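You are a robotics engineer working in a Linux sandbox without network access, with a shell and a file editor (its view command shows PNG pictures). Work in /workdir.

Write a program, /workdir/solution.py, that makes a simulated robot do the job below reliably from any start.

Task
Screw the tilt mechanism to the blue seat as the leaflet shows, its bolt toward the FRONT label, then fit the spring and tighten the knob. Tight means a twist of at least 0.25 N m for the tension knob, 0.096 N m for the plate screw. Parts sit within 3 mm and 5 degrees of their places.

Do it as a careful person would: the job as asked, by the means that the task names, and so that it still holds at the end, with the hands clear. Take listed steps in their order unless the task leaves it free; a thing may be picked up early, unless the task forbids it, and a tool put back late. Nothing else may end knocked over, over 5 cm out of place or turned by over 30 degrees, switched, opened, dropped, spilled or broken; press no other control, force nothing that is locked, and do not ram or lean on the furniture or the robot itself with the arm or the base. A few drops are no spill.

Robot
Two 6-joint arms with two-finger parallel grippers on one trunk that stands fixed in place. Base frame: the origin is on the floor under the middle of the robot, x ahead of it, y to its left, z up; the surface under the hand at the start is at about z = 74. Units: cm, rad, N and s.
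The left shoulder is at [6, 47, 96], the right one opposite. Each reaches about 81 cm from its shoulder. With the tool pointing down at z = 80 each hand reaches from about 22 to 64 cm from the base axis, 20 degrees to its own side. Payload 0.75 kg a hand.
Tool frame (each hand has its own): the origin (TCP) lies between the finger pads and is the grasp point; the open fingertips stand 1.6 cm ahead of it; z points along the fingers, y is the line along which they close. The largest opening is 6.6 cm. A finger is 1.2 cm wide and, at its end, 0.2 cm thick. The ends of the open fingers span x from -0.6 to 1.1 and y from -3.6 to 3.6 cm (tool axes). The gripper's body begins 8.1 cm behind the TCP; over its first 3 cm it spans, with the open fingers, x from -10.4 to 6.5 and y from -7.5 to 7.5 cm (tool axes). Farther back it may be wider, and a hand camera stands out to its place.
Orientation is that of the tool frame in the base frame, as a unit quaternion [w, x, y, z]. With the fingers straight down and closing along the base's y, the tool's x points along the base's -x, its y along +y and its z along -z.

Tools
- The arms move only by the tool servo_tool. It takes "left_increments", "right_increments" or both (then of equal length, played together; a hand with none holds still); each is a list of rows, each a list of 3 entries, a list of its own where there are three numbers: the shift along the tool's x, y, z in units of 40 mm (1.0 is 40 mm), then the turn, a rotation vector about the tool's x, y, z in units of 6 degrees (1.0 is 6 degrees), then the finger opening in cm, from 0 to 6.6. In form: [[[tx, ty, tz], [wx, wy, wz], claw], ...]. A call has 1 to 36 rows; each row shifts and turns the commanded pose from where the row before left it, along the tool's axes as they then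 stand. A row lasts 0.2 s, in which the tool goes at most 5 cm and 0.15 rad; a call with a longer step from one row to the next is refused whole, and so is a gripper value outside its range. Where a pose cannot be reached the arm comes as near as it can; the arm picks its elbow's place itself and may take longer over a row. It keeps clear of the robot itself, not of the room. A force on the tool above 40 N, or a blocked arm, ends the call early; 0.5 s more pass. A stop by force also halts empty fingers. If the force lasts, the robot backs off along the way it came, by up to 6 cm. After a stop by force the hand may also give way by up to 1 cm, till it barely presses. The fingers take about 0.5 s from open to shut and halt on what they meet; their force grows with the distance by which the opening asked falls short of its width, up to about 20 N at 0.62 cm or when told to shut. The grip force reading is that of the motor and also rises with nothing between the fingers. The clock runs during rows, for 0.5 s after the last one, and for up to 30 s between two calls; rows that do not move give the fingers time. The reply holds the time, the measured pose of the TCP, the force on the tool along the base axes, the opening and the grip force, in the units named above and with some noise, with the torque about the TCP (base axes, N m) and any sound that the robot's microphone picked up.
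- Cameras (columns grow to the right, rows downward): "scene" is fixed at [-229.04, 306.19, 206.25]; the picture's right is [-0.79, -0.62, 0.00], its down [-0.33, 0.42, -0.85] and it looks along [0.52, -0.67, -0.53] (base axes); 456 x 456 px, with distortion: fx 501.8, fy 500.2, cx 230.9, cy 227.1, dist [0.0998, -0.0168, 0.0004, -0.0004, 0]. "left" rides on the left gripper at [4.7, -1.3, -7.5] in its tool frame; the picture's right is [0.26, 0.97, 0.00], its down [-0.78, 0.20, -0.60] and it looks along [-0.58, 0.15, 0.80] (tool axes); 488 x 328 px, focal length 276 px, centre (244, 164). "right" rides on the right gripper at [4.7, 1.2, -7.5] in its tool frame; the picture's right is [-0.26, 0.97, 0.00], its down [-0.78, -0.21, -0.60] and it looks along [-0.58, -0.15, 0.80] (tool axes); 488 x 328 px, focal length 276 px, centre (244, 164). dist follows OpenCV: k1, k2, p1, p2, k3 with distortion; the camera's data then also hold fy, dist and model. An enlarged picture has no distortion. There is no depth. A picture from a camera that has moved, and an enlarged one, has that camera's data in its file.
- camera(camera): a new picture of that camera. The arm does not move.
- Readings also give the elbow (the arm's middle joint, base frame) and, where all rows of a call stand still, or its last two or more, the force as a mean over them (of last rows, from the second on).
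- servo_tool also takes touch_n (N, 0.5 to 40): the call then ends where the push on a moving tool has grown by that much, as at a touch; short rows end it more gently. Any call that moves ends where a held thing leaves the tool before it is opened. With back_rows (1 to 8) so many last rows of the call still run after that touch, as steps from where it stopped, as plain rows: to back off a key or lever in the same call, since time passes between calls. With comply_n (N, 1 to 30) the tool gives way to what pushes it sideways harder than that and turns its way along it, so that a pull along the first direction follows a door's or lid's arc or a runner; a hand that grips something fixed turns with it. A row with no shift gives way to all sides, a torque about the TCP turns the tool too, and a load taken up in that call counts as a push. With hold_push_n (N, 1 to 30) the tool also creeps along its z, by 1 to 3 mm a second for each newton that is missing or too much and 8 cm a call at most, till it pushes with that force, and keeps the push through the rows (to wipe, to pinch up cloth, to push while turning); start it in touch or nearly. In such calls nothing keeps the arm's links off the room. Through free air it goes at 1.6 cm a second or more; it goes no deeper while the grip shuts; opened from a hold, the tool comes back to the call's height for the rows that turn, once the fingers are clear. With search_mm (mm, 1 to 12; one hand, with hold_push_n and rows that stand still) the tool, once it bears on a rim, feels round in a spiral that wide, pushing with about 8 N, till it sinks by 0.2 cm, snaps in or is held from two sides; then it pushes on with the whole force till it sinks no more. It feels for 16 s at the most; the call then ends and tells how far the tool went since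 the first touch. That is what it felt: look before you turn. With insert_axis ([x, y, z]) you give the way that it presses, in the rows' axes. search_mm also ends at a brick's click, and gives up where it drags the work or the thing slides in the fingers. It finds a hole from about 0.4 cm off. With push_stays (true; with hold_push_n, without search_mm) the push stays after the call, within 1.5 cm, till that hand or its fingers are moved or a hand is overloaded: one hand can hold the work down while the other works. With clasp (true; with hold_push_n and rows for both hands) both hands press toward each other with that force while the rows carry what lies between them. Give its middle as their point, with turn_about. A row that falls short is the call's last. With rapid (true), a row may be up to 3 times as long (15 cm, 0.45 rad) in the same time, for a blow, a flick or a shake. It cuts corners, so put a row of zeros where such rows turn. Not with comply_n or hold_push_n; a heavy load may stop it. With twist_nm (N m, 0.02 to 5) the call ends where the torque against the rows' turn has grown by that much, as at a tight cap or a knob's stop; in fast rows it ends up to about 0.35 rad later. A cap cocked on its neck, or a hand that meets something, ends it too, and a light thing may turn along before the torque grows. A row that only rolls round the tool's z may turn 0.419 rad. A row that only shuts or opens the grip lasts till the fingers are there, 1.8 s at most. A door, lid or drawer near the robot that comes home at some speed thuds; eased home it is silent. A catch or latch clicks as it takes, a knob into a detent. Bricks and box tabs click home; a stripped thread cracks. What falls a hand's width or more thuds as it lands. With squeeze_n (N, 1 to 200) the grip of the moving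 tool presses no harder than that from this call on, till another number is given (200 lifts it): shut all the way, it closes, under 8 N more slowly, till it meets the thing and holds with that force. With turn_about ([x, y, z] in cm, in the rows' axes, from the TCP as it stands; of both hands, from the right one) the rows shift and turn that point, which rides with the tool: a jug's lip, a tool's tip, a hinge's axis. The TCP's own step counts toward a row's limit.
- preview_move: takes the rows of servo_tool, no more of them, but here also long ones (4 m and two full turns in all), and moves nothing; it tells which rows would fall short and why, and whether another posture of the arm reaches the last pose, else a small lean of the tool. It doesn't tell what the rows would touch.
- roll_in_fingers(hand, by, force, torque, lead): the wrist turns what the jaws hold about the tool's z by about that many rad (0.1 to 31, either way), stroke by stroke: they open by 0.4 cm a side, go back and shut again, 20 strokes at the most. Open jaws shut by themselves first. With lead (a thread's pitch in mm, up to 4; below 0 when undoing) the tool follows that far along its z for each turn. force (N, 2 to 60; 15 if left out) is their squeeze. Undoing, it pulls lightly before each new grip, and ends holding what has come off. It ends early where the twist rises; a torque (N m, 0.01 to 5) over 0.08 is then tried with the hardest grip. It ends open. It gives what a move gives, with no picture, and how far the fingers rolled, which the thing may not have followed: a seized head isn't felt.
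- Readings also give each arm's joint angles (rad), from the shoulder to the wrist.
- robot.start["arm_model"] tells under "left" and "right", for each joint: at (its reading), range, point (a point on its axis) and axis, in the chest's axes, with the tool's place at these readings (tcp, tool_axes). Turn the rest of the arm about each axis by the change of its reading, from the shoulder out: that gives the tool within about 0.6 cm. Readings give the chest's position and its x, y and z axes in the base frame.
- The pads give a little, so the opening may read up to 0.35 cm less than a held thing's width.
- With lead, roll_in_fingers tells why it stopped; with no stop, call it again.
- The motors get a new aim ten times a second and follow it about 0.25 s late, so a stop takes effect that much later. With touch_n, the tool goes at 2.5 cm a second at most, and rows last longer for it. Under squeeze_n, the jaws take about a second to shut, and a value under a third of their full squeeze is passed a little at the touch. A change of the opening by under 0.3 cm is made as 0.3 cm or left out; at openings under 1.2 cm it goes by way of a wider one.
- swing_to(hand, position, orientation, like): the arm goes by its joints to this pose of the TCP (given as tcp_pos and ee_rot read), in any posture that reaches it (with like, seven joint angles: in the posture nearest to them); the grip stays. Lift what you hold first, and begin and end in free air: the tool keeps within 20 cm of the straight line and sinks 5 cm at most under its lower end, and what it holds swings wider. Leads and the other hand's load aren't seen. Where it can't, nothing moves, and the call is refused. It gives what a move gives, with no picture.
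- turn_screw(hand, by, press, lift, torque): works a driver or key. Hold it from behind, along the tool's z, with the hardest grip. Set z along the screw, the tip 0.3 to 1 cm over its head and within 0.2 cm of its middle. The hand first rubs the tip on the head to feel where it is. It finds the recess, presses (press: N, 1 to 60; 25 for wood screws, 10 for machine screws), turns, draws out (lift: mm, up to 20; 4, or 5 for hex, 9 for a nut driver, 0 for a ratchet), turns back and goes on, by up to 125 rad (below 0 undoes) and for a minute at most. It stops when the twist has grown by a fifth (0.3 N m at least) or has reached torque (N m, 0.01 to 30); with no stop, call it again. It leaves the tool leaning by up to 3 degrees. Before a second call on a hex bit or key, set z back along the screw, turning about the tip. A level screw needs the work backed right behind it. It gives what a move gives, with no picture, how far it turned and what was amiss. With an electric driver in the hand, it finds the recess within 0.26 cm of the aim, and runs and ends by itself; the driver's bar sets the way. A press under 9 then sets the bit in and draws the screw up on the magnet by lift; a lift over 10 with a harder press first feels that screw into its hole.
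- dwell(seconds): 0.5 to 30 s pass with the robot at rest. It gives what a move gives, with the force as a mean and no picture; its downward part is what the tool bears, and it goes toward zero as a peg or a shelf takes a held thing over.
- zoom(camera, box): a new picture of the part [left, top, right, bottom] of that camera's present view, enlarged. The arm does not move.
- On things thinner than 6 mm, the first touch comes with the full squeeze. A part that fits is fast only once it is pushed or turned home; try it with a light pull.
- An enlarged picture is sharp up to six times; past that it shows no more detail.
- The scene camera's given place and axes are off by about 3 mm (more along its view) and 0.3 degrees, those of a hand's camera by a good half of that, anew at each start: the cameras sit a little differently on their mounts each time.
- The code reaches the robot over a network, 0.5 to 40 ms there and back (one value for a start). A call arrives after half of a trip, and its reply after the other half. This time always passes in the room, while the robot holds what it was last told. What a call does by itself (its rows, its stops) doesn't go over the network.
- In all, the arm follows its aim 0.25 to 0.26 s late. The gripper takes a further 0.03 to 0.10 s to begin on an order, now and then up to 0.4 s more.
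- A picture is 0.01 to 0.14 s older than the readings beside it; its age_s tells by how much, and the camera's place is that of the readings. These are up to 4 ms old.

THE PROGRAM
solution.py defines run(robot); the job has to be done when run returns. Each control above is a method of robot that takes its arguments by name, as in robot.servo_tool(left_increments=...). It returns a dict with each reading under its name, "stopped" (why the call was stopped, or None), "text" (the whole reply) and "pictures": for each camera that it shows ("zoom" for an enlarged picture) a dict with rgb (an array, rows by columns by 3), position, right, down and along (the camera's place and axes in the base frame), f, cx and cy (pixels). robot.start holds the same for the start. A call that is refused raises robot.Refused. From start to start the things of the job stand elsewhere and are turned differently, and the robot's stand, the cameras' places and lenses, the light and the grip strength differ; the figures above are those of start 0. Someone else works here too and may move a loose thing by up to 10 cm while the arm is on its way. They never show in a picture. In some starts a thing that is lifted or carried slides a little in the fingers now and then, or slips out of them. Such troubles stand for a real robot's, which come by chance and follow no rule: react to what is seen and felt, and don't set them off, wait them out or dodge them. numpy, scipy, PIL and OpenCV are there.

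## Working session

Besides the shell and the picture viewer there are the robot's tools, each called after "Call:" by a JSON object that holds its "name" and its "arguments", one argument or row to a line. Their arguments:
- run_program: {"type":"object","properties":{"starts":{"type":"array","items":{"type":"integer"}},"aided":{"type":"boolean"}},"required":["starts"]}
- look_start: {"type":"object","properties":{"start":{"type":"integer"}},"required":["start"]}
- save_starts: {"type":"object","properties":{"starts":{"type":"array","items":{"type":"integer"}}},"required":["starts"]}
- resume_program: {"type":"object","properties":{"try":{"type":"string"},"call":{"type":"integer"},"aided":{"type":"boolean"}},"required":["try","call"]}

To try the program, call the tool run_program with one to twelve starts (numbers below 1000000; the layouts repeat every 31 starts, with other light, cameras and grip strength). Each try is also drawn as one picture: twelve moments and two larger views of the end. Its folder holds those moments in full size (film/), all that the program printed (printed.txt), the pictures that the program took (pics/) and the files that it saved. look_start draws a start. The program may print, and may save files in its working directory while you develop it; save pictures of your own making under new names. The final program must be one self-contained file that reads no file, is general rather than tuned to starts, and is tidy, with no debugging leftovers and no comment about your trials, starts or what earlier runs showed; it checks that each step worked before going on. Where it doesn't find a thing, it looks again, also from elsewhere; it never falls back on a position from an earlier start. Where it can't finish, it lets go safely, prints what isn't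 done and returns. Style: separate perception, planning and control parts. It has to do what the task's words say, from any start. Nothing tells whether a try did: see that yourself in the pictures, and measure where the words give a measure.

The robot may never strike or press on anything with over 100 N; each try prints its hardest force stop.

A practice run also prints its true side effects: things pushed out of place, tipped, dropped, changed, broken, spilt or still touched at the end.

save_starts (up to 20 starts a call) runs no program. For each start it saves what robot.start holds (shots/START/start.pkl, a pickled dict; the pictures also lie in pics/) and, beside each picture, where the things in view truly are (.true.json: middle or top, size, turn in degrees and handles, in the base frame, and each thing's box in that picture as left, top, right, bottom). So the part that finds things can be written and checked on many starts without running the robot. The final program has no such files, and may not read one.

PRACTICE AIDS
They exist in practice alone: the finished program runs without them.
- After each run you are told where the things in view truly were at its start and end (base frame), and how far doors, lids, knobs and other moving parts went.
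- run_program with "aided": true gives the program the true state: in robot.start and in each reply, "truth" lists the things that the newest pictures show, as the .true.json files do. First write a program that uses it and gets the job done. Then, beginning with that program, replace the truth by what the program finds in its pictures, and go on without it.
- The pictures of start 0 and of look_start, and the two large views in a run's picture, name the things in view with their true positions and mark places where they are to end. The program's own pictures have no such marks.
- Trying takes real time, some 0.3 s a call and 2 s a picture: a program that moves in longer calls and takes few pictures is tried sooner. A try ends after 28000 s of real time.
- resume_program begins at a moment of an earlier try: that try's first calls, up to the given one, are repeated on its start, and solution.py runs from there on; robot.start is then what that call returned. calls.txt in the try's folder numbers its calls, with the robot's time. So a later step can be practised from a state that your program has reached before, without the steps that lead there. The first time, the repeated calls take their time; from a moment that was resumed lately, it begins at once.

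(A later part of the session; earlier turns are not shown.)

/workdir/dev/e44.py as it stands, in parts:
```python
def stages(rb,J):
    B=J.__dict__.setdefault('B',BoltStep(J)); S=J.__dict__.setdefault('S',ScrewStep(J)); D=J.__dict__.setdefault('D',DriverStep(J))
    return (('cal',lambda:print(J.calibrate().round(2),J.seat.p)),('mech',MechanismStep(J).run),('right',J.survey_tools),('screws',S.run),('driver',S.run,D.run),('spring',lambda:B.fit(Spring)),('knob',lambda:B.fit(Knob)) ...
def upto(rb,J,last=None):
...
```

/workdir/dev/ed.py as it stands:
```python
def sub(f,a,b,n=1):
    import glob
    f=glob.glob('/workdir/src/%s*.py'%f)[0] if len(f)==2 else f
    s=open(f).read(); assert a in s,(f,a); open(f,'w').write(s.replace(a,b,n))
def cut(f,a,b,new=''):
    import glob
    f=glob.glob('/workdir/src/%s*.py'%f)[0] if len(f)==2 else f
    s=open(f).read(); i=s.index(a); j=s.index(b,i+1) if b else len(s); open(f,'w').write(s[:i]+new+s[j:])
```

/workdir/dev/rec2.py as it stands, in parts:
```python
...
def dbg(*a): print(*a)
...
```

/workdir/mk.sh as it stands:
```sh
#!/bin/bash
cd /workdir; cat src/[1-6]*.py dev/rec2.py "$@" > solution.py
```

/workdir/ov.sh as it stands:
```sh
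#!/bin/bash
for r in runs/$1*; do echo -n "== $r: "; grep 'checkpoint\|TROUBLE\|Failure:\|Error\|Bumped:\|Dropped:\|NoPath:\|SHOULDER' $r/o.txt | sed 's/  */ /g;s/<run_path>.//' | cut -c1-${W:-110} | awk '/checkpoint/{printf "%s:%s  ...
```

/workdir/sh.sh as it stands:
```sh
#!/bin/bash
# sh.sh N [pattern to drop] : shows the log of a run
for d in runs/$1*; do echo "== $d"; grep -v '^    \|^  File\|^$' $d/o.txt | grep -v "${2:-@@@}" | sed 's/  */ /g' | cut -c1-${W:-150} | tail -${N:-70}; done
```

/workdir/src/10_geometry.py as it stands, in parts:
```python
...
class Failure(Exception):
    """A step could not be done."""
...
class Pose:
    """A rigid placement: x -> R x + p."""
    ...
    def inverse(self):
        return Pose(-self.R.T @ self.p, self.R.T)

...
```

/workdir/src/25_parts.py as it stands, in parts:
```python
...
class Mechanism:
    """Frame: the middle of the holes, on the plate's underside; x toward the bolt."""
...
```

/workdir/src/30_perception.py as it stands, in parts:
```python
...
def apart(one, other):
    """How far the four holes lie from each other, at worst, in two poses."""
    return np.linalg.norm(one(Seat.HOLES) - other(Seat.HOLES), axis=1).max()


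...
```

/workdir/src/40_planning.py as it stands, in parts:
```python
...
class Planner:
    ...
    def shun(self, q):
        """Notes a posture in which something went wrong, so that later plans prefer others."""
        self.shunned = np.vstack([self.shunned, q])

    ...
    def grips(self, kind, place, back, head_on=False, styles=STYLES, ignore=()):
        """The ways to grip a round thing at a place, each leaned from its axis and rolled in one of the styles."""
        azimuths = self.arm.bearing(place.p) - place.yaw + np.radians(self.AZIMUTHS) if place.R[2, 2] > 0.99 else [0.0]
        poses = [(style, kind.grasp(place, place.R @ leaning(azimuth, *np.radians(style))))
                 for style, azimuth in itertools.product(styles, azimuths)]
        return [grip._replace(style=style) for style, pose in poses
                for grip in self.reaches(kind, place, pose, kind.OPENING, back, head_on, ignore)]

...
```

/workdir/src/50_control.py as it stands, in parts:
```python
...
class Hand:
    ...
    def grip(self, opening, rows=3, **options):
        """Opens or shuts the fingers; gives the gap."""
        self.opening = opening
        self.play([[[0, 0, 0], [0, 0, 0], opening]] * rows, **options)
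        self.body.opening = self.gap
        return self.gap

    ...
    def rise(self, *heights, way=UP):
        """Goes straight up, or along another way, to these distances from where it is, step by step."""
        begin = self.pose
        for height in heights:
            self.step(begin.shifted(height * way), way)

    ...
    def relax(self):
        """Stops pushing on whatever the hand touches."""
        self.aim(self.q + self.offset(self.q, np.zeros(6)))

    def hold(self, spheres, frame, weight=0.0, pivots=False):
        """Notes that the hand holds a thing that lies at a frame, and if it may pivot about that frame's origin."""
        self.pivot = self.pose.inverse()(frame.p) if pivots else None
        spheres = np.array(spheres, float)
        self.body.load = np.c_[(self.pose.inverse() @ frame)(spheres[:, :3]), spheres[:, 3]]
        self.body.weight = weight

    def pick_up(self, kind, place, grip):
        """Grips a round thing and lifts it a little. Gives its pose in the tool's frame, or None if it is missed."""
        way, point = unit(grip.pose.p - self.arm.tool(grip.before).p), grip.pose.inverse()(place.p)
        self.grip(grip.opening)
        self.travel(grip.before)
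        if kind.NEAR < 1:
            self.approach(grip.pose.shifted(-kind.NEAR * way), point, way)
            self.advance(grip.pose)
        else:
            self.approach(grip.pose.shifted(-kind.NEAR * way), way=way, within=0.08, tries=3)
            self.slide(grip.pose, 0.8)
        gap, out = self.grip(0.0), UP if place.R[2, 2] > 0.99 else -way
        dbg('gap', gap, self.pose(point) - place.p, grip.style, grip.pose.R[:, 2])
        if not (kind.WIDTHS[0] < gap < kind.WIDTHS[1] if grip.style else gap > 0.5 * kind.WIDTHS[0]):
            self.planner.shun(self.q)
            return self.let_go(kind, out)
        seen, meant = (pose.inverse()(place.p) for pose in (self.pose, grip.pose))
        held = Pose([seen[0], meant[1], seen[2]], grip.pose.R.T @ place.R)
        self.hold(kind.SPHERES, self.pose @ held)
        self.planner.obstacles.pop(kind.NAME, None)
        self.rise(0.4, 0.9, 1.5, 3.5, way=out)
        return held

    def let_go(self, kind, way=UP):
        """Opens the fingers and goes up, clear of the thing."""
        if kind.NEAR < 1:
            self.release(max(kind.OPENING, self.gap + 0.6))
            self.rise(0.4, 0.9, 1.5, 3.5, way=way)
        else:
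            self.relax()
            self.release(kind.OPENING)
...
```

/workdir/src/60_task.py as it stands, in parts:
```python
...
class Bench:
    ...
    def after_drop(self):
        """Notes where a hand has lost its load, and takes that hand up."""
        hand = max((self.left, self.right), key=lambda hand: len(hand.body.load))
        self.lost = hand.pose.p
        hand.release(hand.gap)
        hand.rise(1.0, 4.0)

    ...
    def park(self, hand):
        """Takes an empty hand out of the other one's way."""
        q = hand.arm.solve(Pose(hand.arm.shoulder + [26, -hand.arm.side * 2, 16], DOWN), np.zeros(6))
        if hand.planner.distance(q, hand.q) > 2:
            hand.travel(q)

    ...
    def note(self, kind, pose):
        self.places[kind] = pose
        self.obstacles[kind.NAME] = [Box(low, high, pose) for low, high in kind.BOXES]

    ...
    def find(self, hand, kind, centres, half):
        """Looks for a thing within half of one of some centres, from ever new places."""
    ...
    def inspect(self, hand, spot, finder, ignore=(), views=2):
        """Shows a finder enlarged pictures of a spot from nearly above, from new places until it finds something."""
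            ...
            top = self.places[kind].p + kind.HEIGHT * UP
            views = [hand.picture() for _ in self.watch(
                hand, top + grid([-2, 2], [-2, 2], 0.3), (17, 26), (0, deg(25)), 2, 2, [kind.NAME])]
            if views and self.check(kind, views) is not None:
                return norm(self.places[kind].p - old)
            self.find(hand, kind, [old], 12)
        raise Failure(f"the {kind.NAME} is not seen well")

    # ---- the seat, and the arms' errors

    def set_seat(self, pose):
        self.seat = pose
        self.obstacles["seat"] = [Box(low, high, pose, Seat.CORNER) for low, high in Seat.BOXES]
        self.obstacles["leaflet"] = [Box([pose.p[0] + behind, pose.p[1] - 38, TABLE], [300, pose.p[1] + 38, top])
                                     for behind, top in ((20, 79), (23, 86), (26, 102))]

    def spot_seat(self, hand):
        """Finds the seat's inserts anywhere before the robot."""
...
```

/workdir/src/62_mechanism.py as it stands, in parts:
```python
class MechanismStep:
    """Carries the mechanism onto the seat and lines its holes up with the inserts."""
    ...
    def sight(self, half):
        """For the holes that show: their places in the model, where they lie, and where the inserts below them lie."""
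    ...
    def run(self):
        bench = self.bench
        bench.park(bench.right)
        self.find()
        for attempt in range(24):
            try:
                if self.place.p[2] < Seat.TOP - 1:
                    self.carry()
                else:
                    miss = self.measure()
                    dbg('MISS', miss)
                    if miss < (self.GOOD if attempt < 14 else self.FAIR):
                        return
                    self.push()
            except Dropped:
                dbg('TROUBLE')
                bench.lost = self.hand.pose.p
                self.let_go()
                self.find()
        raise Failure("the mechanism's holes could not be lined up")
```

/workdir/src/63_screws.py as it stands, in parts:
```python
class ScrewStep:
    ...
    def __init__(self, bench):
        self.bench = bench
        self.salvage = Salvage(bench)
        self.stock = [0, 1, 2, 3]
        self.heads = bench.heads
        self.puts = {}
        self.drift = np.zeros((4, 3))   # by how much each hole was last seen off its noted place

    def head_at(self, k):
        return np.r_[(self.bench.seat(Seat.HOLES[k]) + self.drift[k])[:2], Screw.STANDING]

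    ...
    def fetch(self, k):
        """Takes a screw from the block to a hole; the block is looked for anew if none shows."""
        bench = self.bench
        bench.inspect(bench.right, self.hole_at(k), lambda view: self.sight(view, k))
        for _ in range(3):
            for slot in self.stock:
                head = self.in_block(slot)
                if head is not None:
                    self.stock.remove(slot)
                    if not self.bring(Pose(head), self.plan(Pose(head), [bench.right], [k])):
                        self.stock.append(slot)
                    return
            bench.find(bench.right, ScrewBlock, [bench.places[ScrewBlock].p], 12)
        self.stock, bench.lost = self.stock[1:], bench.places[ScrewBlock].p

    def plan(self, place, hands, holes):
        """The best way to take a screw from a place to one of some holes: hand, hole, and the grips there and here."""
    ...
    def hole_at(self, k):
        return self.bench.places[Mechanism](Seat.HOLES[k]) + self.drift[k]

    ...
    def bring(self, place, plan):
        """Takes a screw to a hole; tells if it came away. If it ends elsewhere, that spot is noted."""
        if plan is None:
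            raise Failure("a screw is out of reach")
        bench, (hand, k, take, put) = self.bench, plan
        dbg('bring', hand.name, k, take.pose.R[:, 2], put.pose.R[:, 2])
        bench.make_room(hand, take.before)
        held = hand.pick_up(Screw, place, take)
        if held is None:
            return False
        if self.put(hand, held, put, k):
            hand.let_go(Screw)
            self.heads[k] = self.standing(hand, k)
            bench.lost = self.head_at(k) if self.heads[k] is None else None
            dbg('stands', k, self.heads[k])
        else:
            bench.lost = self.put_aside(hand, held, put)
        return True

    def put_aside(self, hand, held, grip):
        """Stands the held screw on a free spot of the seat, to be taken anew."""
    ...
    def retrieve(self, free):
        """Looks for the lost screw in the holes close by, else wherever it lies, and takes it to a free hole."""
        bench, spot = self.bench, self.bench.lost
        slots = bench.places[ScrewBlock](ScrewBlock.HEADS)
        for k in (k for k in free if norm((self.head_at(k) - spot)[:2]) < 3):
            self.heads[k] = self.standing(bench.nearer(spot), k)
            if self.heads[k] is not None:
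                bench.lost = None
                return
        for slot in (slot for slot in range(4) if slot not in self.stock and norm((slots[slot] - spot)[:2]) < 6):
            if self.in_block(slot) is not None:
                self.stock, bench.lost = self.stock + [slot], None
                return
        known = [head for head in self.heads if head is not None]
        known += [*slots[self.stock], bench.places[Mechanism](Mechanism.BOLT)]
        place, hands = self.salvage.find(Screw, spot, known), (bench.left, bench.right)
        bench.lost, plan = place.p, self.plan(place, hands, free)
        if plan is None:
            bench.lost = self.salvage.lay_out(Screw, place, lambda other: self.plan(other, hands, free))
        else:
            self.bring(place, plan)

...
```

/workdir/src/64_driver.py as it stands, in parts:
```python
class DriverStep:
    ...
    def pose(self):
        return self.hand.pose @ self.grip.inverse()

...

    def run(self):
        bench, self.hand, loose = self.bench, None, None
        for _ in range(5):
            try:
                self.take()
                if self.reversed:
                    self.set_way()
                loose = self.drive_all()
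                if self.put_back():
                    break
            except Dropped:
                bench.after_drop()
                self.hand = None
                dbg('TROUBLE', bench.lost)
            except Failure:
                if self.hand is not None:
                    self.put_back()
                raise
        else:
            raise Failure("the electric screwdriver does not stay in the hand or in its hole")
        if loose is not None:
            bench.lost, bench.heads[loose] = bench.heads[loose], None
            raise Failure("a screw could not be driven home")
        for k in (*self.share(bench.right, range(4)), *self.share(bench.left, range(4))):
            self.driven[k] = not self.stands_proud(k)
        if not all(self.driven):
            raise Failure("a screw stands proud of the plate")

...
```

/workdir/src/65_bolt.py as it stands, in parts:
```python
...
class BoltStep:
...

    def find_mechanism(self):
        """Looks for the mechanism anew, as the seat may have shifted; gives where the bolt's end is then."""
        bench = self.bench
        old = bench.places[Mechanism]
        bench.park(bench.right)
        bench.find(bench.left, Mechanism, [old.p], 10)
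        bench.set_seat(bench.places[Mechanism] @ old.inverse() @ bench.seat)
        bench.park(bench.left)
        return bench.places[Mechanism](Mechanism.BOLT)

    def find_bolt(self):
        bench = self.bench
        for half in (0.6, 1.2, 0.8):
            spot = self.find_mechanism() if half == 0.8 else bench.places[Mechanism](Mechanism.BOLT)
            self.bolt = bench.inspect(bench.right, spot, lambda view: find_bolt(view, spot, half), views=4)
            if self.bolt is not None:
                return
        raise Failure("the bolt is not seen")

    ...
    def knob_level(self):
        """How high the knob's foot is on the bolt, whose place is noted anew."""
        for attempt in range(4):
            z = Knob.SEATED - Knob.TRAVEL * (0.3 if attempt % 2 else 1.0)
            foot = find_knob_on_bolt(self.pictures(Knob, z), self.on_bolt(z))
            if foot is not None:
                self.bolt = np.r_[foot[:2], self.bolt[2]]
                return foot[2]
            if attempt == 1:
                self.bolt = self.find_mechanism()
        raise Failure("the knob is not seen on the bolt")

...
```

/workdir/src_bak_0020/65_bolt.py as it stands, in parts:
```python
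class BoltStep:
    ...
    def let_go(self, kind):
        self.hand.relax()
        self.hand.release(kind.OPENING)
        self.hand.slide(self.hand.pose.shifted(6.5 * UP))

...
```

```bash
cd /workdir && cat > /tmp/p.py <<'E'
exec(open('dev/ed.py').read())
sub('50','''        self.hold(kind.SPHERES, self.pose @ held)
        self.planner.obstacles.pop(kind.NAME, None)
        self.rise(0.4, 0.9, 1.5, 3.5, way=out)
        return held
''','''        self.hold(kind.SPHERES, self.pose @ held)
        self.planner.obstacles.pop(kind.NAME, None)
        begin = self.pose.p
        self.rise(0.4, 0.9, 1.5, way=out)
        if (self.pose.p - begin) @ out < 0.6:   # it sticks
            dbg('STICKS', self.pose.p - begin)
            self.relax()
            self.planner.shun(self.q)
            return self.let_go(kind, out)
        self.rise(2.15, way=out)
        return held
''')
sub('50','''"""Grips a round thing and lifts it a little. Gives its pose in the tool's frame, or None if it is missed."""''',
'''"""Grips a round thing and lifts it a little. Gives its pose in the tool's frame, or None if it stays."""''')
sub('60','''    # ---- the seat, and the arms' errors
''','''    def follow_work(self):
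        """Looks for the mechanism on the seat anew. Tells if it has shifted; so have the seat and the screws then."""
        old = self.places[Mechanism]
        self.park(self.right)
        self.find(self.left, Mechanism, [old.p], 10)
        self.park(self.left)
        dbg('FOLLOW', self.places[Mechanism].p - old.p, self.places[Mechanism].yaw - old.yaw)
        if apart(old, self.places[Mechanism]) < 0.35:
            self.note(Mechanism, old)
            return False
        shift = self.places[Mechanism] @ old.inverse()
        self.set_seat(shift @ self.seat)
        self.heads[:] = [None if head is None else shift(head) for head in self.heads]
        return True

    # ---- the seat, and the arms' errors
''')
cut('65','''    def find_mechanism(self):''','''    def find_bolt(self):''','')
sub('65','''            spot = self.find_mechanism() if half == 0.8 else bench.places[Mechanism](Mechanism.BOLT)
''','''            if half == 0.8:
                bench.follow_work()
            spot = bench.places[Mechanism](Mechanism.BOLT)
''')
sub('65','''            if attempt == 1:
                self.bolt = self.find_mechanism()
''','''            if attempt == 1 and self.bench.follow_work():
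                self.bolt = self.bench.places[Mechanism](Mechanism.BOLT)
''')
E
python /tmp/p.py; grep -n "def cut" -A8 dev/ed.py; sed -n 1,30p src/65_bolt.py
```

```text
5:def cut(f,a,b,new=''):
6-    import glob
7-    f=glob.glob('/workdir/src/%s*.py'%f)[0] if len(f)==2 else f
8-    s=open(f).read(); i=s.index(a); j=s.index(b,i+1) if b else len(s); open(f,'w').write(s[:i]+new+s[j:])


Carry = namedtuple("Carry", "cost hand place take put spot")


class BoltStep:
    """Puts the spring and the knob on the bolt, and tightens the knob."""

    TWISTS = (0.42, 0.35)   # N m: what ends a stroke, and the next one that confirms it
    TURNS = 7

    def __init__(self, bench):
        self.bench = bench
        self.salvage = Salvage(bench)
        self.bolt = None

    def find_bolt(self):
        bench = self.bench
        for half in (0.6, 1.2, 0.8):
            if half == 0.8:
                bench.follow_work()
            spot = bench.places[Mechanism](Mechanism.BOLT)
            self.bolt = bench.inspect(bench.right, spot, lambda view: find_bolt(view, spot, half), views=4)
            if self.bolt is not None:
                return
        raise Failure("the bolt is not seen")

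    def on_bolt(self, z):
        return np.r_[self.bolt[:2], z]
```

```bash
cd /workdir && cat > /tmp/p.py <<'E'
exec(open('dev/ed.py').read())
sub('62','''    def run(self):
        bench = self.bench
        bench.park(bench.right)
        self.find()
        for attempt in range(24):''','''    def line_up(self):
        """Carries and pushes the mechanism until its holes are seen to lie over the inserts."""
        bench = self.bench
        for attempt in range(24):''')
sub('62','''        raise Failure("the mechanism's holes could not be lined up")
''','''        raise Failure("the mechanism's holes could not be lined up")

    def run(self):
        self.bench.park(self.bench.right)
        self.find()
        self.line_up()
''')
sub('63','''        self.drift = np.zeros((4, 3))   # by how much each hole was last seen off its noted place
''','''        self.drift = np.zeros((4, 3))   # by how much each hole was last seen off its noted place
        self.stuck = np.zeros(4)        # how often a screw did not come out of each hole
''')
sub('63','''        bench.inspect(bench.right, self.hole_at(k), lambda view: self.sight(view, k))
        for _''','''        if bench.inspect(bench.right, self.hole_at(k), lambda view: self.sight(view, k)) is None:
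            self.resettle()
        for _''')
sub('63','''            bench.lost = self.put_aside(hand, held, put)
        return True
''','''            bench.lost = self.put_aside(hand, held, put)
            self.resettle()
        return True
''')
sub('63','''spot)[:2]) < 3):''','''spot)[:2]) < 6):''')
cut('63','''    def run(self):''',None,'''    def plan_puts(self):
        self.puts = {(hand, k): hand.planner.grips(Screw, Pose(self.head_at(k)), 3.5)
                     for hand in (self.bench.left, self.bench.right) for k in range(4)}

    def resettle(self):
        """Finds the work anew, as it may have shifted; fewer than two screws do not keep its holes lined up."""
        bench, count = self.bench, sum(head is not None for head in self.heads)
        if count:
            bench.follow_work()
        if count < 2:
            bench.park(bench.right)
            MechanismStep(bench).line_up()
            bench.park(bench.left)
        self.drift[:] = 0.0
        self.plan_puts()

    def plan_order(self):
        """The hole that screws pass through, the holes that the left hand serves from it, and the holes' order."""
        left, right = (np.array([min((grip.cost for grip in self.puts[hand, k]), default=99) for k in range(4)])
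                       for hand in (self.bench.left, self.bench.right))
        station = int((left + right + 2 * self.stuck).argmin())
        remote = [k for k in range(4) if k != station and right[k] > left[k] + 1.5]
        dbg(left.round(1), right.round(1), station, remote)
        return station, remote, remote + [k for k in range(4) if k not in remote and k != station] + [station]

    def pass_on(self, station, k):
        """Takes the screw from one hole to another with the left hand."""
        bench = self.bench
        place, bench.lost, self.heads[station] = Pose(self.heads[station]), self.heads[station], None
        bench.park(bench.right)
        self.stuck[station] += not self.bring(place, self.plan(place, [bench.left], [k]))
        bench.park(bench.left)

    def run(self):
        bench = self.bench
        if self.puts:
            self.resettle()
        else:
            self.plan_puts()
        for _ in range(24):
            station, remote, order = self.plan_order()
            free = [k for k in order if self.heads[k] is None]
            if not free:
                return
            try:
                if bench.lost is not None:
                    self.retrieve(free)
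                elif free[0] in remote and station not in free:
                    self.pass_on(station, free[0])
                else:
                    self.fetch(station if free[0] in remote else free[0])
            except Dropped:
                bench.after_drop()
                dbg('TROUBLE', bench.lost)
        raise Failure("not all screws could be set in")
''')
E
python /tmp/p.py
python - <<'E'
s=open('/workdir/dev/e44.py').read()
s=s.replace("('driver',S.run,D.run)","('driver',lambda:(J.__dict__.get('again') and S.run(),J.__dict__.update(again=1)),D.run)")
open('/workdir/dev/e44.py','w').write(s)
E
echo "ScrewStep.stuck=np.zeros(4)" >> dev/rec2.py
cat ck.sh; ./ck.sh runs/107_start143/right.ck dev/e44.py
```

```text
#!/bin/bash
# ck.sh checkpointfile devfile
cd /workdir; cat src/[1-6]*.py dev/rec2.py $2 > solution.py
python - "$1" >> solution.py <<'P'
import sys,base64,zlib,pickle
b=open(sys.argv[1],'rb').read(); print('CKPT=%r'%base64.b64encode(zlib.compress(b))); print('call',pickle.loads(b)[0],file=sys.stderr)
Pcall 968
```

Call:
{"name": "resume_program", "arguments": {
  "try": "runs/107_start143",
  "call": 968
}}

```text
start 143: the program ran to its end; ended at 2629 s after 1254 calls; force stops 0; side effects: none; picture: runs/108_start143/film.png
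truly, at the start (base frame, cm): blue typist seat middle [57.7, 4.3, 76.9], turned -85.0 degrees; tilt mechanism middle [64.0, 40.2, 78.9], turned -82.0 degrees; tension spring middle [50.5, -25.8, 76.0], turned -64.0 degrees; tension knob middle [60.6, -25.3, 76.4], turned -128.0 degrees; plate screw middle [43.6, -33.5, 76.2], turned -83.0 degrees; plate screw middle [44.1, -37.0, 76.2], turned -83.0 degrees; screw block middle [43.4, -31.8, 75.0], turned -83.0 degrees; electric cross screwdriver middle [72.4, -33.2, 89.9], turned -115.0 degrees; way bar (green end pushed in: it drives in; red: o middle [72.0, -33.0, 84.8], slid to 0.5 (shut -0.5, open 0.5); electric cross screwdriver shaft middle [72.5, -33.2, 79.5], turned to 0.0 degrees (shut 0.0, open 360.0); cross screwdriver middle [76.0, -25.6, 84.1], turned -115.0 degrees; tool block middle [74.3, -29.4, 77.5], turned -115.0 degrees
truly, at the end (base frame, cm): blue typist seat middle [58.0, 4.7, 76.9], turned -85.0 degrees; tilt mechanism middle [63.3, 5.1, 84.7], turned -85.0 degrees; tension knob middle [58.6, -0.8, 87.7], turned -79.0 degrees; plate screw middle [66.4, -5.1, 79.5], turned 98.0 degrees; screw block middle [43.1, -31.8, 75.0], turned -84.0 degrees; electric cross screwdriver middle [72.7, -33.3, 89.9], turned -101.0 degrees; way bar (green end pushed in: it drives in; red: o middle [72.1, -33.1, 84.9], slid to 0.5 (shut -0.5, open 0.5); electric cross screwdriver shaft middle [72.6, -33.2, 79.5], turned to -22254.8 degrees (shut 0.0, open 360.0); cross screwdriver middle [76.0, -25.6, 84.1], turned -115.0 degrees; tool block middle [74.3, -29.4, 77.5], turned -115.0 degrees
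truly, parts that move: way bar (green end pushed in: it drives in; red: o slides from -5 (shut) to 5 (open) mm: 5 at the start, 5 to 5 on the way, 5 at the end; electric cross screwdriver shaft turns from 0 (shut) to 360 (open) degrees: 0 at the start, -22254.8 to 0 on the way, -22254.8 at the end
```

```bash
cd /workdir; ./ov.sh 108; N=150 W=170 ./sh.sh 108_start143 'press\|shove\|part\|sink'
```

```text
== runs/108_start143: screws:1486 driver:1887 spring:1946 knob:1999 tight:2213 
== runs/108_start143
#1451 bring right 3 [ 0.226 0.125 -0.966] [ 0.194 0.171 -0.966]
#1462 gap 0.95 [-0.022 -0.039 -0.082] (15, 0) [ 0.226 0.125 -0.966]
#1466 travel True [array([ 42., -27., 81.]), array([ 50., -15., 85.]), array([51., -7., 86.])]
#1470 sight 3 [-0.105 0.09 0. ] [-0.03 0. 0. ]
#1485 head 0.87 [-0.06 0.04 0. ]
#1485 stands 3 [51.336 -6.738 81.1 ]
#1485 [99. 0.7 0.1 1.3] [ 2.3 99. 2.7 0.2] 3 [1, 2]
#1486 checkpoint screws call 1486 t 1602.7 cpu 39
#1492 driver None
#1492 driver (array([-0.259, 0.047, -0. ]), -0.0005030722595549264)
#1503 gap 4.15 [ 0.41 0.942 1.153 -1.686 0.846 -1.079] [0.073 0.004 0.027]
#1511 lifted [0.027 0.324 9.062] [-0.003 -0.009 1. ] [ 0.453 0.945 0.821 -1.357 1.096 -1.468] [ True]
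#1511 drive right 3 (np.float64(0.0), array([ 1.032, 0.775, 1.129, -1.366, 1.311, -1.282]), array([False]))
#1511 travel False [array([ 73., -33., 98.]), array([ 65., -45., 106.]), array([51., -7., 98.])]
#1522 body 0.74
#1523 bit 0.90 [ 0.052 -0.157 0.002]
#1523 look [ 0.023 0.315 -0.087] [ 0.974 0.003 -0.051]
#1523 head 0.81 [ 0.02 -0.04 0. ]
#1534 hover [0.054 0.03 0.38 ]
#1553 out 3 [-0.056 -0.062 0.429] 0.04372097347811188
#1555 drive right 0 (np.float64(0.0), array([ 0.689, 0.822, 1.027, -1.535, 0.376, -1.469]), array([ True]))
#1555 travel True [array([51., -7., 98.]), array([ 56., -6., 100.]), array([ 61., -5., 100.]), array([66., -5., 99.])]
#1560 body 0.79
#1561 bit 0.79 [ 0.029 -0.152 0.001]
#1561 look [-0.014 -0.022 0.022] [-0.107 -0.023 0.006]
#1561 head 0.84 [ 0. -0.02 0. ]
#1570 hover [ 0.008 -0.02 0.416]
#1591 out 3 [-0.042 0.531 1.24 ] 0.03799682540974403
#1595 body 0.78
#1596 bit 0.73 [ 0.04 -0.237 -0.023]
#1596 look [-0.038 -0.745 -0.165] [-2.571 0.193 -0.047]
#1596 head 0.86 [-0.02 -0.04 0. ]
#1605 hover [0.013 0.026 0.323]
#1624 out 3 [-0.131 0.379 0.829] 0.04367039112593729
#1628 body 0.80
#1629 bit 0.63 [ 0.031 -0.239 -0.019]
#1629 look [-0.01 -0.06 0.033] [-0.211 -0.007 0.002]
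#1629 travel False [array([67., -4., 99.]), array([ 55., 7., 101.]), array([ 37., 5., 110.]), array([54., -3., 97.]), array([ 39., 0., 101.])]
#1659 body 0.82
#1660 bit 0.74 [ 0.05 -0.216 0.006]
#1660 look [-0.024 0.478 -0.262] [ 1.706 0.161 -0.037]
#1660 held out [38.759 0.427 86.405] [ 0.008 -0.025 1. ] [ 0.627 0.532 1.495 -1.57 -1.131 -1.981] [0.697 0.045 1.998 1.806 0.627 1.074] [ 0. 0. 18.745]
#1665 REFUSED swing_to it found no way there; nothing moved
#1666 REFUSED swing_to it found no way there; nothing moved
#1667 REFUSED swing_to it found no way there; nothing moved
#1669 gap 4.15 [0.806 0.238 1.791 1.838 0.513 1.075] [-0.055 -0.087 0.088]
#1669 REFUSED swing_to it found no way there; nothing moved
#1675 drive left 2 (np.float64(0.0), array([0.505, 0.187, 1.984, 2.2 , 0.535, 0.721]), array([False]))
#1675 travel True [array([ 39., -0., 105.]), array([ 49., 14., 103.])]
#1678 body 0.80
#1679 bit 0.68 [ 0.057 -0.024 -0. ]
#1679 look [-0.01 -0.034 0.024] [-0.378 0.003 0.105]
#1679 head 0.78 [-0.02 0.06 0. ]
#1690 hover [ 0.056 -0.055 0.343]
#1717 out 3 [-0.043 -0.159 0.68 ] 0.042153920743918105
#1721 body 0.83
#1722 bit 0.64 [ 0.021 0.002 -0. ]
#1722 look [-0.079 0.785 -0.296] [2.183 0.071 0.016]
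#1722 head 0.52 [-0.02 0.04 0. ]
#1733 hover [ 0.024 -0.022 0.325]
#1754 out 3 [ 0.018 -0.07 0.694] 0.040971079130277865
#1756 drive left 1 (np.float64(0.0), array([0.388, 0.533, 1.438, 1.96 , 0.428, 1.019]), array([False]))
#1756 travel True [array([ 50., 14., 103.]), array([ 65., 15., 103.])]
#1759 body 0.79
#1760 bit 0.61 [ 0.031 -0.096 -0.001]
#1760 look [ 0.058 -0.114 0.142] [-0.039 -0.132 -0.028]
#1760 head 0.76 [ 0. -0.04 0. ]
#1769 hover [0.012 0.019 0.318]
#1788 out 3 [ 0.046 -0.018 0.781] 0.05060260062283284
#1792 body 0.81
#1793 bit 0.70 [ 0.031 -0.151 -0. ]
#1793 look [ 0.012 -0.012 0.049] [ 0.132 -0.044 -0.009]
#1793 travel True [array([ 65., 16., 103.]), array([ 58., 9., 106.]), array([ 39., 0., 105.])]
#1797 body 0.86
#1798 bit 0.66 [-0. 0.015 0.001]
#1798 look [ 0.06 -0.901 -0.593] [-3.379 -0.245 -0.059]
#1798 held out [38.955 -0.895 86.163] [-0.009 0.057 0.998] [0.698 0.342 1.667 1.656 0.867 1.149] [0.55 0.257 1.863 1.681 0.985 1.068] [ 0. 0. 14.462]
#1805 gap 4.15 [0.697 0.387 1.705 1.689 0.826 1.115] [-0.065 0.132 0.113]
#1810 travel False [array([ 39., 0., 101.]), array([ 73., -33., 102.]), array([ 73., -33., 100.])]
#1820 body 0.77
#1821 bit 0.83 [ 0.053 -0.204 0.003]
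#1821 look [ 0.024 -0.017 -0.057] [0.354 0.079 0.187]
#1822 mouth 0.76 [ 0.24 -0.06 0. ]
#1835 body 0.80
#1836 bit 0.82 [ 0.021 -0.118 0.001]
#1836 look [-0.024 0.078 0.014] [-0.032 -0.037 0.009]
#1838 back [ 0.286 -0.052 0.122] 0.2442105427925767
#1847 driver (array([ 0.42 , -0.044, -0. ]), 0.2066726982184468)
#1857 level 0.82 [0. 0. 0.]
#1868 level 0.94 [-0.03 -0.03 0.1 ]
#1877 level 0.85 [0. 0.09 0. ]
#1886 level 0.82 [0.06 0.03 0. ]
#1887 checkpoint driver call 1887 t 1984.6 cpu 54
#1890 bolt 0.83 [-0.06 0. 0. ]
#1896 carry right 1.0721628691981393 (38, 0) None
#1901 stands 0.68
#1909 gap 2.82 [0.192 0.127 0.041] (38, 0) [ 0.438 -0.433 -0.788]
#1913 travel True [array([ 51., -26., 80.]), array([ 59., -12., 95.]), array([58., -1., 94.])]
#1931 lowered [0.061 0.074 0.028]
#1945 ring 0.73
#1946 checkpoint spring call 1946 t 2048.7 cpu 57
#1953 carry right 0.9136224632505927 (38, 0) None
#1958 stands 0.98
#1966 gap 5.17 [0.157 0.188 0.03 ] (38, 0) [ 0.565 -0.245 -0.788]
#1970 travel True [array([ 61., -25., 80.]), array([ 62., -13., 94.]), array([58., -1., 95.])]
#1986 lowered [0.069 0.067 0.78 ]
#1998 knob 0.57 [ 0.012 0.054 -0.015]
#1999 checkpoint knob call 1999 t 2105.6 cpu 59
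#1999 stroke right 13 [ 0.56 0.914 0.961 0.997 0.685 -1.273] [ 0.853 0.912 0.962 -0.927 0.681 1.269] [ 0.265 0.775 -0.574]
#2013 turned 60 0
#2018 turned 120 0
#2023 turned 180 0
#2028 turned 240 0
#2033 turned 300 0
#2038 turned 360 0
#2043 turned 420 0
#2048 turned 480 0
#2053 turned 540 0
#2058 turned 600 0
#2063 turned 660 0
#2068 turned 720 0
#2073 turned 780 0
#2078 turned 840 0
#2083 turned 900 0
#2088 turned 960 0
#2093 turned 1020 0
#2098 turned 1080 0
#2103 turned 1140 0
#2108 turned 1200 0
#2113 turned 1260 0
#2118 turned 1320 0
#2123 turned 1380 0
#2128 turned 1440 0
#2133 turned 1500 0
#2138 turned 1560 0
#2143 turned 1620 0
#2148 turned 1680 0
#2153 turned 1740 0
#2158 turned 1800 0
#2163 turned 1860 0
#2168 turned 1920 0
#2173 turned 1980 0
#2178 turned 2040 0
#2183 turned 2100 0
#2188 turned 2160 0
#2193 turned 2175 1
#2198 turned 2190 2
#2212 knob 0.71 [ 0.392 0.291 -0.001]
#2213 checkpoint tight call 2213 t 2622.1 cpu 63
#2218 real 1546 s, 1251 calls
```

```bash
cd /workdir && head -120 runs/108_start143/o.txt | grep -v 'shove' | cut -c1-170; grep 'press' runs/108_start143/o.txt | cut -c1-100
```

```text
#968 [99.   0.7  0.1  1.3] [ 2.3 99.   2.7  0.2] 3 [1, 2]
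#971    sight 3 [0. 0. 0.] [-0.285 -0.09   0.   ]
#974       head 0.97 [0.04 0.   0.  ]
#974 bring right 3 [ 0.251  0.065 -0.966] [ 0.194  0.171 -0.966]
#983 gap 0.95 [-0.123  0.082 -0.132] (15, 0) [ 0.251  0.065 -0.966]
#987 travel True [array([ 44., -37.,  81.]), array([ 52., -22.,  84.]), array([51., -7., 86.])]
#991    sight 3 [-0.285 -0.09   0.   ] [-0.015  0.     0.   ]
#999    sink 3 0.0 0 [ 0.075  0.161 -0.065]
#1007    sink 3 0.17 34.0 [ 0.1    0.166 -0.107]
#1013    sink 3 0.17 94.0 [ 0.185  0.113 -0.112]
#1018    sink 3 0.17 154.0 [0.119 0.139 0.212]
#1023    sink 3 0.17 214.0 [0.139 0.103 0.206]
#1028    sink 3 0.17 274.0 [0.017 0.113 0.197]
#1033    sink 3 0.17 334.0 [0.082 0.122 0.159]
#1039    sink 3 0.33 66.0 [ 0.175  0.082 -0.13 ]
#1048    sink 3 0.33 126.0 [0.083 0.099 0.174]
#1055    sink 3 0.33 186.0 [0.061 0.075 0.174]
#1060    sink 3 0.33 246.0 [0.065 0.061 0.155]
#1065    sink 3 0.33 306.0 [0.026 0.046 0.144]
#1070    sink 3 0.33 366.0 [0.095 0.124 0.105]
#1073 travel True [array([51., -7., 86.]), array([46., -4., 86.])]
#1102 measure [-0.257 -0.144  0.   ] (array([-0.245, -0.117,  0.   ]), -0.0014)
#1102 MISS 0.2890246965054283
#1102 plan [-0.095  0.256  0.018] [0.12 0.   0.   0.04 0.   0.   0.   0.   0.   0.   0.   0.   0.   0.   0.   0.13 0.  ] 0 [('left', np.float64(0.2), 0.0)]
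#1122 pushed left [ 0.22  -0.101 -0.97 ] [0.996 0.092 0.   ] 0.14 of 0.13 [ 0.104  0.01   0.     0.     0.    -0.008]
#1140 measure [-0.115 -0.179  0.   ] (array([-0.105, -0.155,  0.   ]), -0.0089)
#1140 MISS 0.29953477338547274
#1140 plan [-0.151  0.125  0.114] [0.   0.   0.   0.01 0.   0.   0.   0.   0.   0.   0.   0.   0.03 0.   0.   0.17 0.  ] 15 [('right', np.float64(0.7), 0.0)]
#1163 pushed right [ 0.303  0.359 -0.883] [0.645 0.764 0.   ] 0.12 of 0.15 [0.069 0.082 0.    0.    0.    0.005]
#1181 measure [-0.011 -0.044  0.   ] (array([-0.026, -0.013,  0.   ]), -0.0009)
#1181 MISS 0.040286110969209164
#1184 [99.   0.7  0.1  1.3] [ 2.3 99.   2.7  0.2] 3 [1, 2]
#1191 likely 0.68 [45.941 -3.059 79.8  ]
#1202       fallen ['0/79.8:0.23', '79/79.8:0.60', '180/79.8:0.44']
#1202 examine screw [45.941 -3.059 79.8  ] 0.6 (array([46.639, -2.341, 80.457]), array([0.669, 0.718, 0.191]))
#1202 lay out right [45.969 -3.059 79.8  ] 180 5.270103991914596 [-0.102  0.095 -0.99 ] [-0.001 -0.001 -1.   ]
#1212 gap 1.9 [ 0.03  -0.03  -0.082] None [-0.102  0.095 -0.99 ]
#1216 travel True [array([47., -4., 85.]), array([46., -3., 85.])]
#1229 [99.   0.7  0.1  1.3] [ 2.3 99.   2.7  0.2] 3 [1, 2]
#1236 likely 0.61 [45.789 -2.959 79.8  ]
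#1247       fallen ['0/79.8:0.32', '79/79.8:0.65', '180/79.8:0.50']
#1247 examine screw [45.789 -2.959 79.8  ] 0.66 (array([45.148, -3.62 , 80.457]), array([-0.669, -0.718,  0.191]))
#1247 bring right 3 [ 0.351  0.377 -0.857] [ 0.713  0.21  -0.669]
#1258 gap 0.95 [0.101 0.047 0.055] (48, 180) [ 0.351  0.377 -0.857]
#1262 travel True [array([44., -5., 84.]), array([45., -8., 85.]), array([51., -7., 85.])]
#1272    sink 3 0.0 0 [-0.037 -0.009 -0.469]
#1281       head 0.87 [0. 0. 0.]
#1281 stands 3 [51.531 -6.868 81.1  ]
#1281 [99.   0.7  0.1  1.3] [ 2.3 99.   2.7  0.2] 3 [1, 2]
#1283 bring left 1 [ 0.397 -0.47  -0.788] [ 0.542 -0.292 -0.788]
#1293 gap 0.95 [-0.098  0.098 -0.091] (38, 0) [ 0.397 -0.47  -0.788]
#1297 travel True [array([51., -6., 85.]), array([56., -2., 95.]), array([60.,  5., 94.]), array([64., 16., 85.])]
#1302    sight 1 [0. 0. 0.] [-0.045  0.015  0.   ]
#1308    sink 1 0.0 0 [ 0.026  0.018 -0.684]
#1317       head 0.79 [ 0.02 -0.02  0.  ]
#1317 stands 1 [64.477 15.437 81.1  ]
#1319 [99.   0.7  0.1  1.3] [ 2.3 99.   2.7  0.2] 3 [1, 2]
#1323    sight 3 [0. 0. 0.] [-0.09   0.105  0.   ]
#1326       head 0.98 [-0.08  0.04  0.  ]
#1326 bring right 3 [ 0.244  0.087 -0.966] [ 0.194  0.171 -0.966]
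#1337 gap 0.95 [-0.141  0.003 -0.081] (15, 0) [ 0.244  0.087 -0.966]
#1341 travel True [array([ 43., -34.,  81.]), array([ 51., -21.,  84.]), array([51., -7., 86.])]
#1345    sight 3 [-0.09   0.105  0.   ] [-0.03 -0.03  0.  ]
#1351    sink 3 0.0 0 [-0.036  0.019 -0.754]
#1360       head 0.87 [-0.02  0.02  0.  ]
#1360 stands 3 [51.391 -6.773 81.1  ]
#1360 [99.   0.7  0.1  1.3] [ 2.3 99.   2.7  0.2] 3 [1, 2]
#1362 bring left 2 [ 0.397 -0.47  -0.788] [ 0.517  0.334 -0.788]
#1374 gap 0.95 [-0.047  0.041 -0.141] (38, 0) [ 0.397 -0.47  -0.788]
#1378 travel True [array([51., -6., 85.]), array([51., -6., 88.]), array([52.,  7., 88.]), array([49., 14., 85.])]
#1383    sight 2 [0. 0. 0.] [0.   0.06 0.  ]
#1389    sink 2 0.0 0 [ 0.004  0.041 -0.553]
#1398       head 0.84 [-0.02  0.    0.  ]
#1398 stands 2 [49.548 14.1   81.1  ]
#1400 [99.   0.7  0.1  1.3] [ 2.3 99.   2.7  0.2] 3 [1, 2]
#1404    sight 0 [0. 0. 0.] [-0.075  0.06   0.   ]
#1407       head 0.98 [-0.18  0.02  0.  ]
#1407 bring right 0 [-0.419  0.613 -0.669] [ 0.53   0.521 -0.669]
#1419 gap 0.95 [ 0.063  0.019 -0.001] (48, 0) [-0.419  0.613 -0.669]
#1423 travel True [array([ 44., -31.,  81.]), array([ 47., -28.,  84.]), array([66., -6., 85.])]
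#1427    sight 0 [-0.075  0.06   0.   ] [-0.075 -0.045  0.   ]
#1435    sink 0 0.0 0 [-0.039 -0.034 -0.721]
#1445       head 0.83 [-0.02 -0.04  0.  ]
#1445 stands 0 [66.295 -5.491 81.1  ]
#1445 [99.   0.7  0.1  1.3] [ 2.3 99.   2.7  0.2] 3 [1, 2]
#1448    sight 3 [-0.12   0.075  0.   ] [0.015 0.015 0.   ]
#1451       head 0.98 [-0.16  0.06  0.  ]
#1451 bring right 3 [ 0.226  0.125 -0.966] [ 0.194  0.171 -0.966]
#1462 gap 0.95 [-0.022 -0.039 -0.082] (15, 0) [ 0.226  0.125 -0.966]
#1466 travel True [array([ 42., -27.,  81.]), array([ 50., -15.,  85.]), array([51., -7., 86.])]
#1470    sight 3 [-0.105  0.09   0.   ] [-0.03  0.    0.  ]
#1476    sink 3 0.0 0 [-0.08   0.006 -0.602]
#1485       head 0.87 [-0.06  0.04  0.  ]
#1485 stands 3 [51.336 -6.738 81.1  ]
#1485 [99.   0.7  0.1  1.3] [ 2.3 99.   2.7  0.2] 3 [1, 2]
#1486 checkpoint screws call 1486 t 1602.7 cpu 39
#1492 driver None
#1492 driver (array([-0.259,  0.047, -0.   ]), -0.0005030722595549264)
#1503 gap 4.15 [ 0.41   0.942  1.153 -1.686  0.846 -1.079] [0.073 0.004 0.027]
#1537     press [-0.028  0.014 -0.301] 0
#1539     press [ 0.007 -0.007 -0.356] 0
#1541     press [ 0.025 -0.048 -0.442] 0
#1543     press [ 0.001 -0.038 -0.598] 0
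#1545     press [-0.015 -0.013 -0.755] 0
#1547     press [ 0.023 -0.063 -0.9  ] 0
#1549     press [ 0.006 -0.042 -1.037] 1
#1573     press [ 0.204 -0.706 -0.391] 0
#1575     press [-0.097  0.03  -0.614] 0
#1577     press [-0.32   0.333 -0.971] 0
#1579     press [-0.316  0.615 -0.952] 0
#1581     press [-0.403  0.739 -0.99 ] 0
#1583     press [-0.426  0.749 -0.995] 0
#1585     press [-0.428  0.755 -0.987] 0
#1587     press [-0.435  0.758 -0.988] 0
#1608     press [-0.053 -0.012 -0.494] 0
#1610     press [ 0.021  0.011 -0.552] 0
#1612     press [-0.022  0.022 -0.641] 0
#1614     press [-0.003  0.024 -0.804] 0
#1616     press [-0.026  0.01  -0.934] 0
#1618     press [-0.028 -0.035 -1.044] 0
#1620     press [ 0.027 -0.015 -1.054] 1
#1693     press [-0.024 -0.005 -0.337] 0
#1695     press [-0.319 -0.048 -0.674] 0
#1697     press [-0.499 -0.515 -0.718] 0
#1699     press [-0.826 -0.896 -0.71 ] 0
#1701     press [-0.853 -0.883 -0.74 ] 0
#1703     press [-0.548 -0.496 -0.793] 0
#1705     press [ 0.145  0.203 -0.825] 0
#1707     press [ 0.383  0.418 -0.812] 0
#1709     press [ 0.458  0.459 -0.805] 0
#1711     press [ 0.466  0.468 -0.805] 0
#1713     press [ 0.476  0.467 -0.796] 0
#1736     press [-0.042 -0.018 -0.304] 0
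#1738     press [-0.009 -0.036 -0.438] 0
#1740     press [-0.014 -0.006 -0.554] 0
#1742     press [-0.03   0.029 -0.694] 0
#1744     press [-0.06   0.033 -0.808] 0
#1746     press [-0.065  0.038 -0.939] 0
#1748     press [-0.052  0.042 -1.007] 0
#1750     press [-0.057  0.042 -1.009] 1
#1772     press [ 0.015  0.032 -0.174] 0
#1774     press [-0.023  0.068 -0.316] 0
#1776     press [-0.043  0.093 -0.411] 0
#1778     press [-0.031  0.07  -0.571] 0
#1780     press [-0.015  0.051 -0.721] 0
#1782     press [-0.05   0.082 -0.87 ] 0
#1784     press [-0.051  0.078 -0.869] 1
```

```bash
cd /workdir && cp -r src src_bak_0535 && ./mk.sh dev/e44.py && python -c "import ast;ast.parse(open('solution.py').read())"
```

```text
(no output)
```

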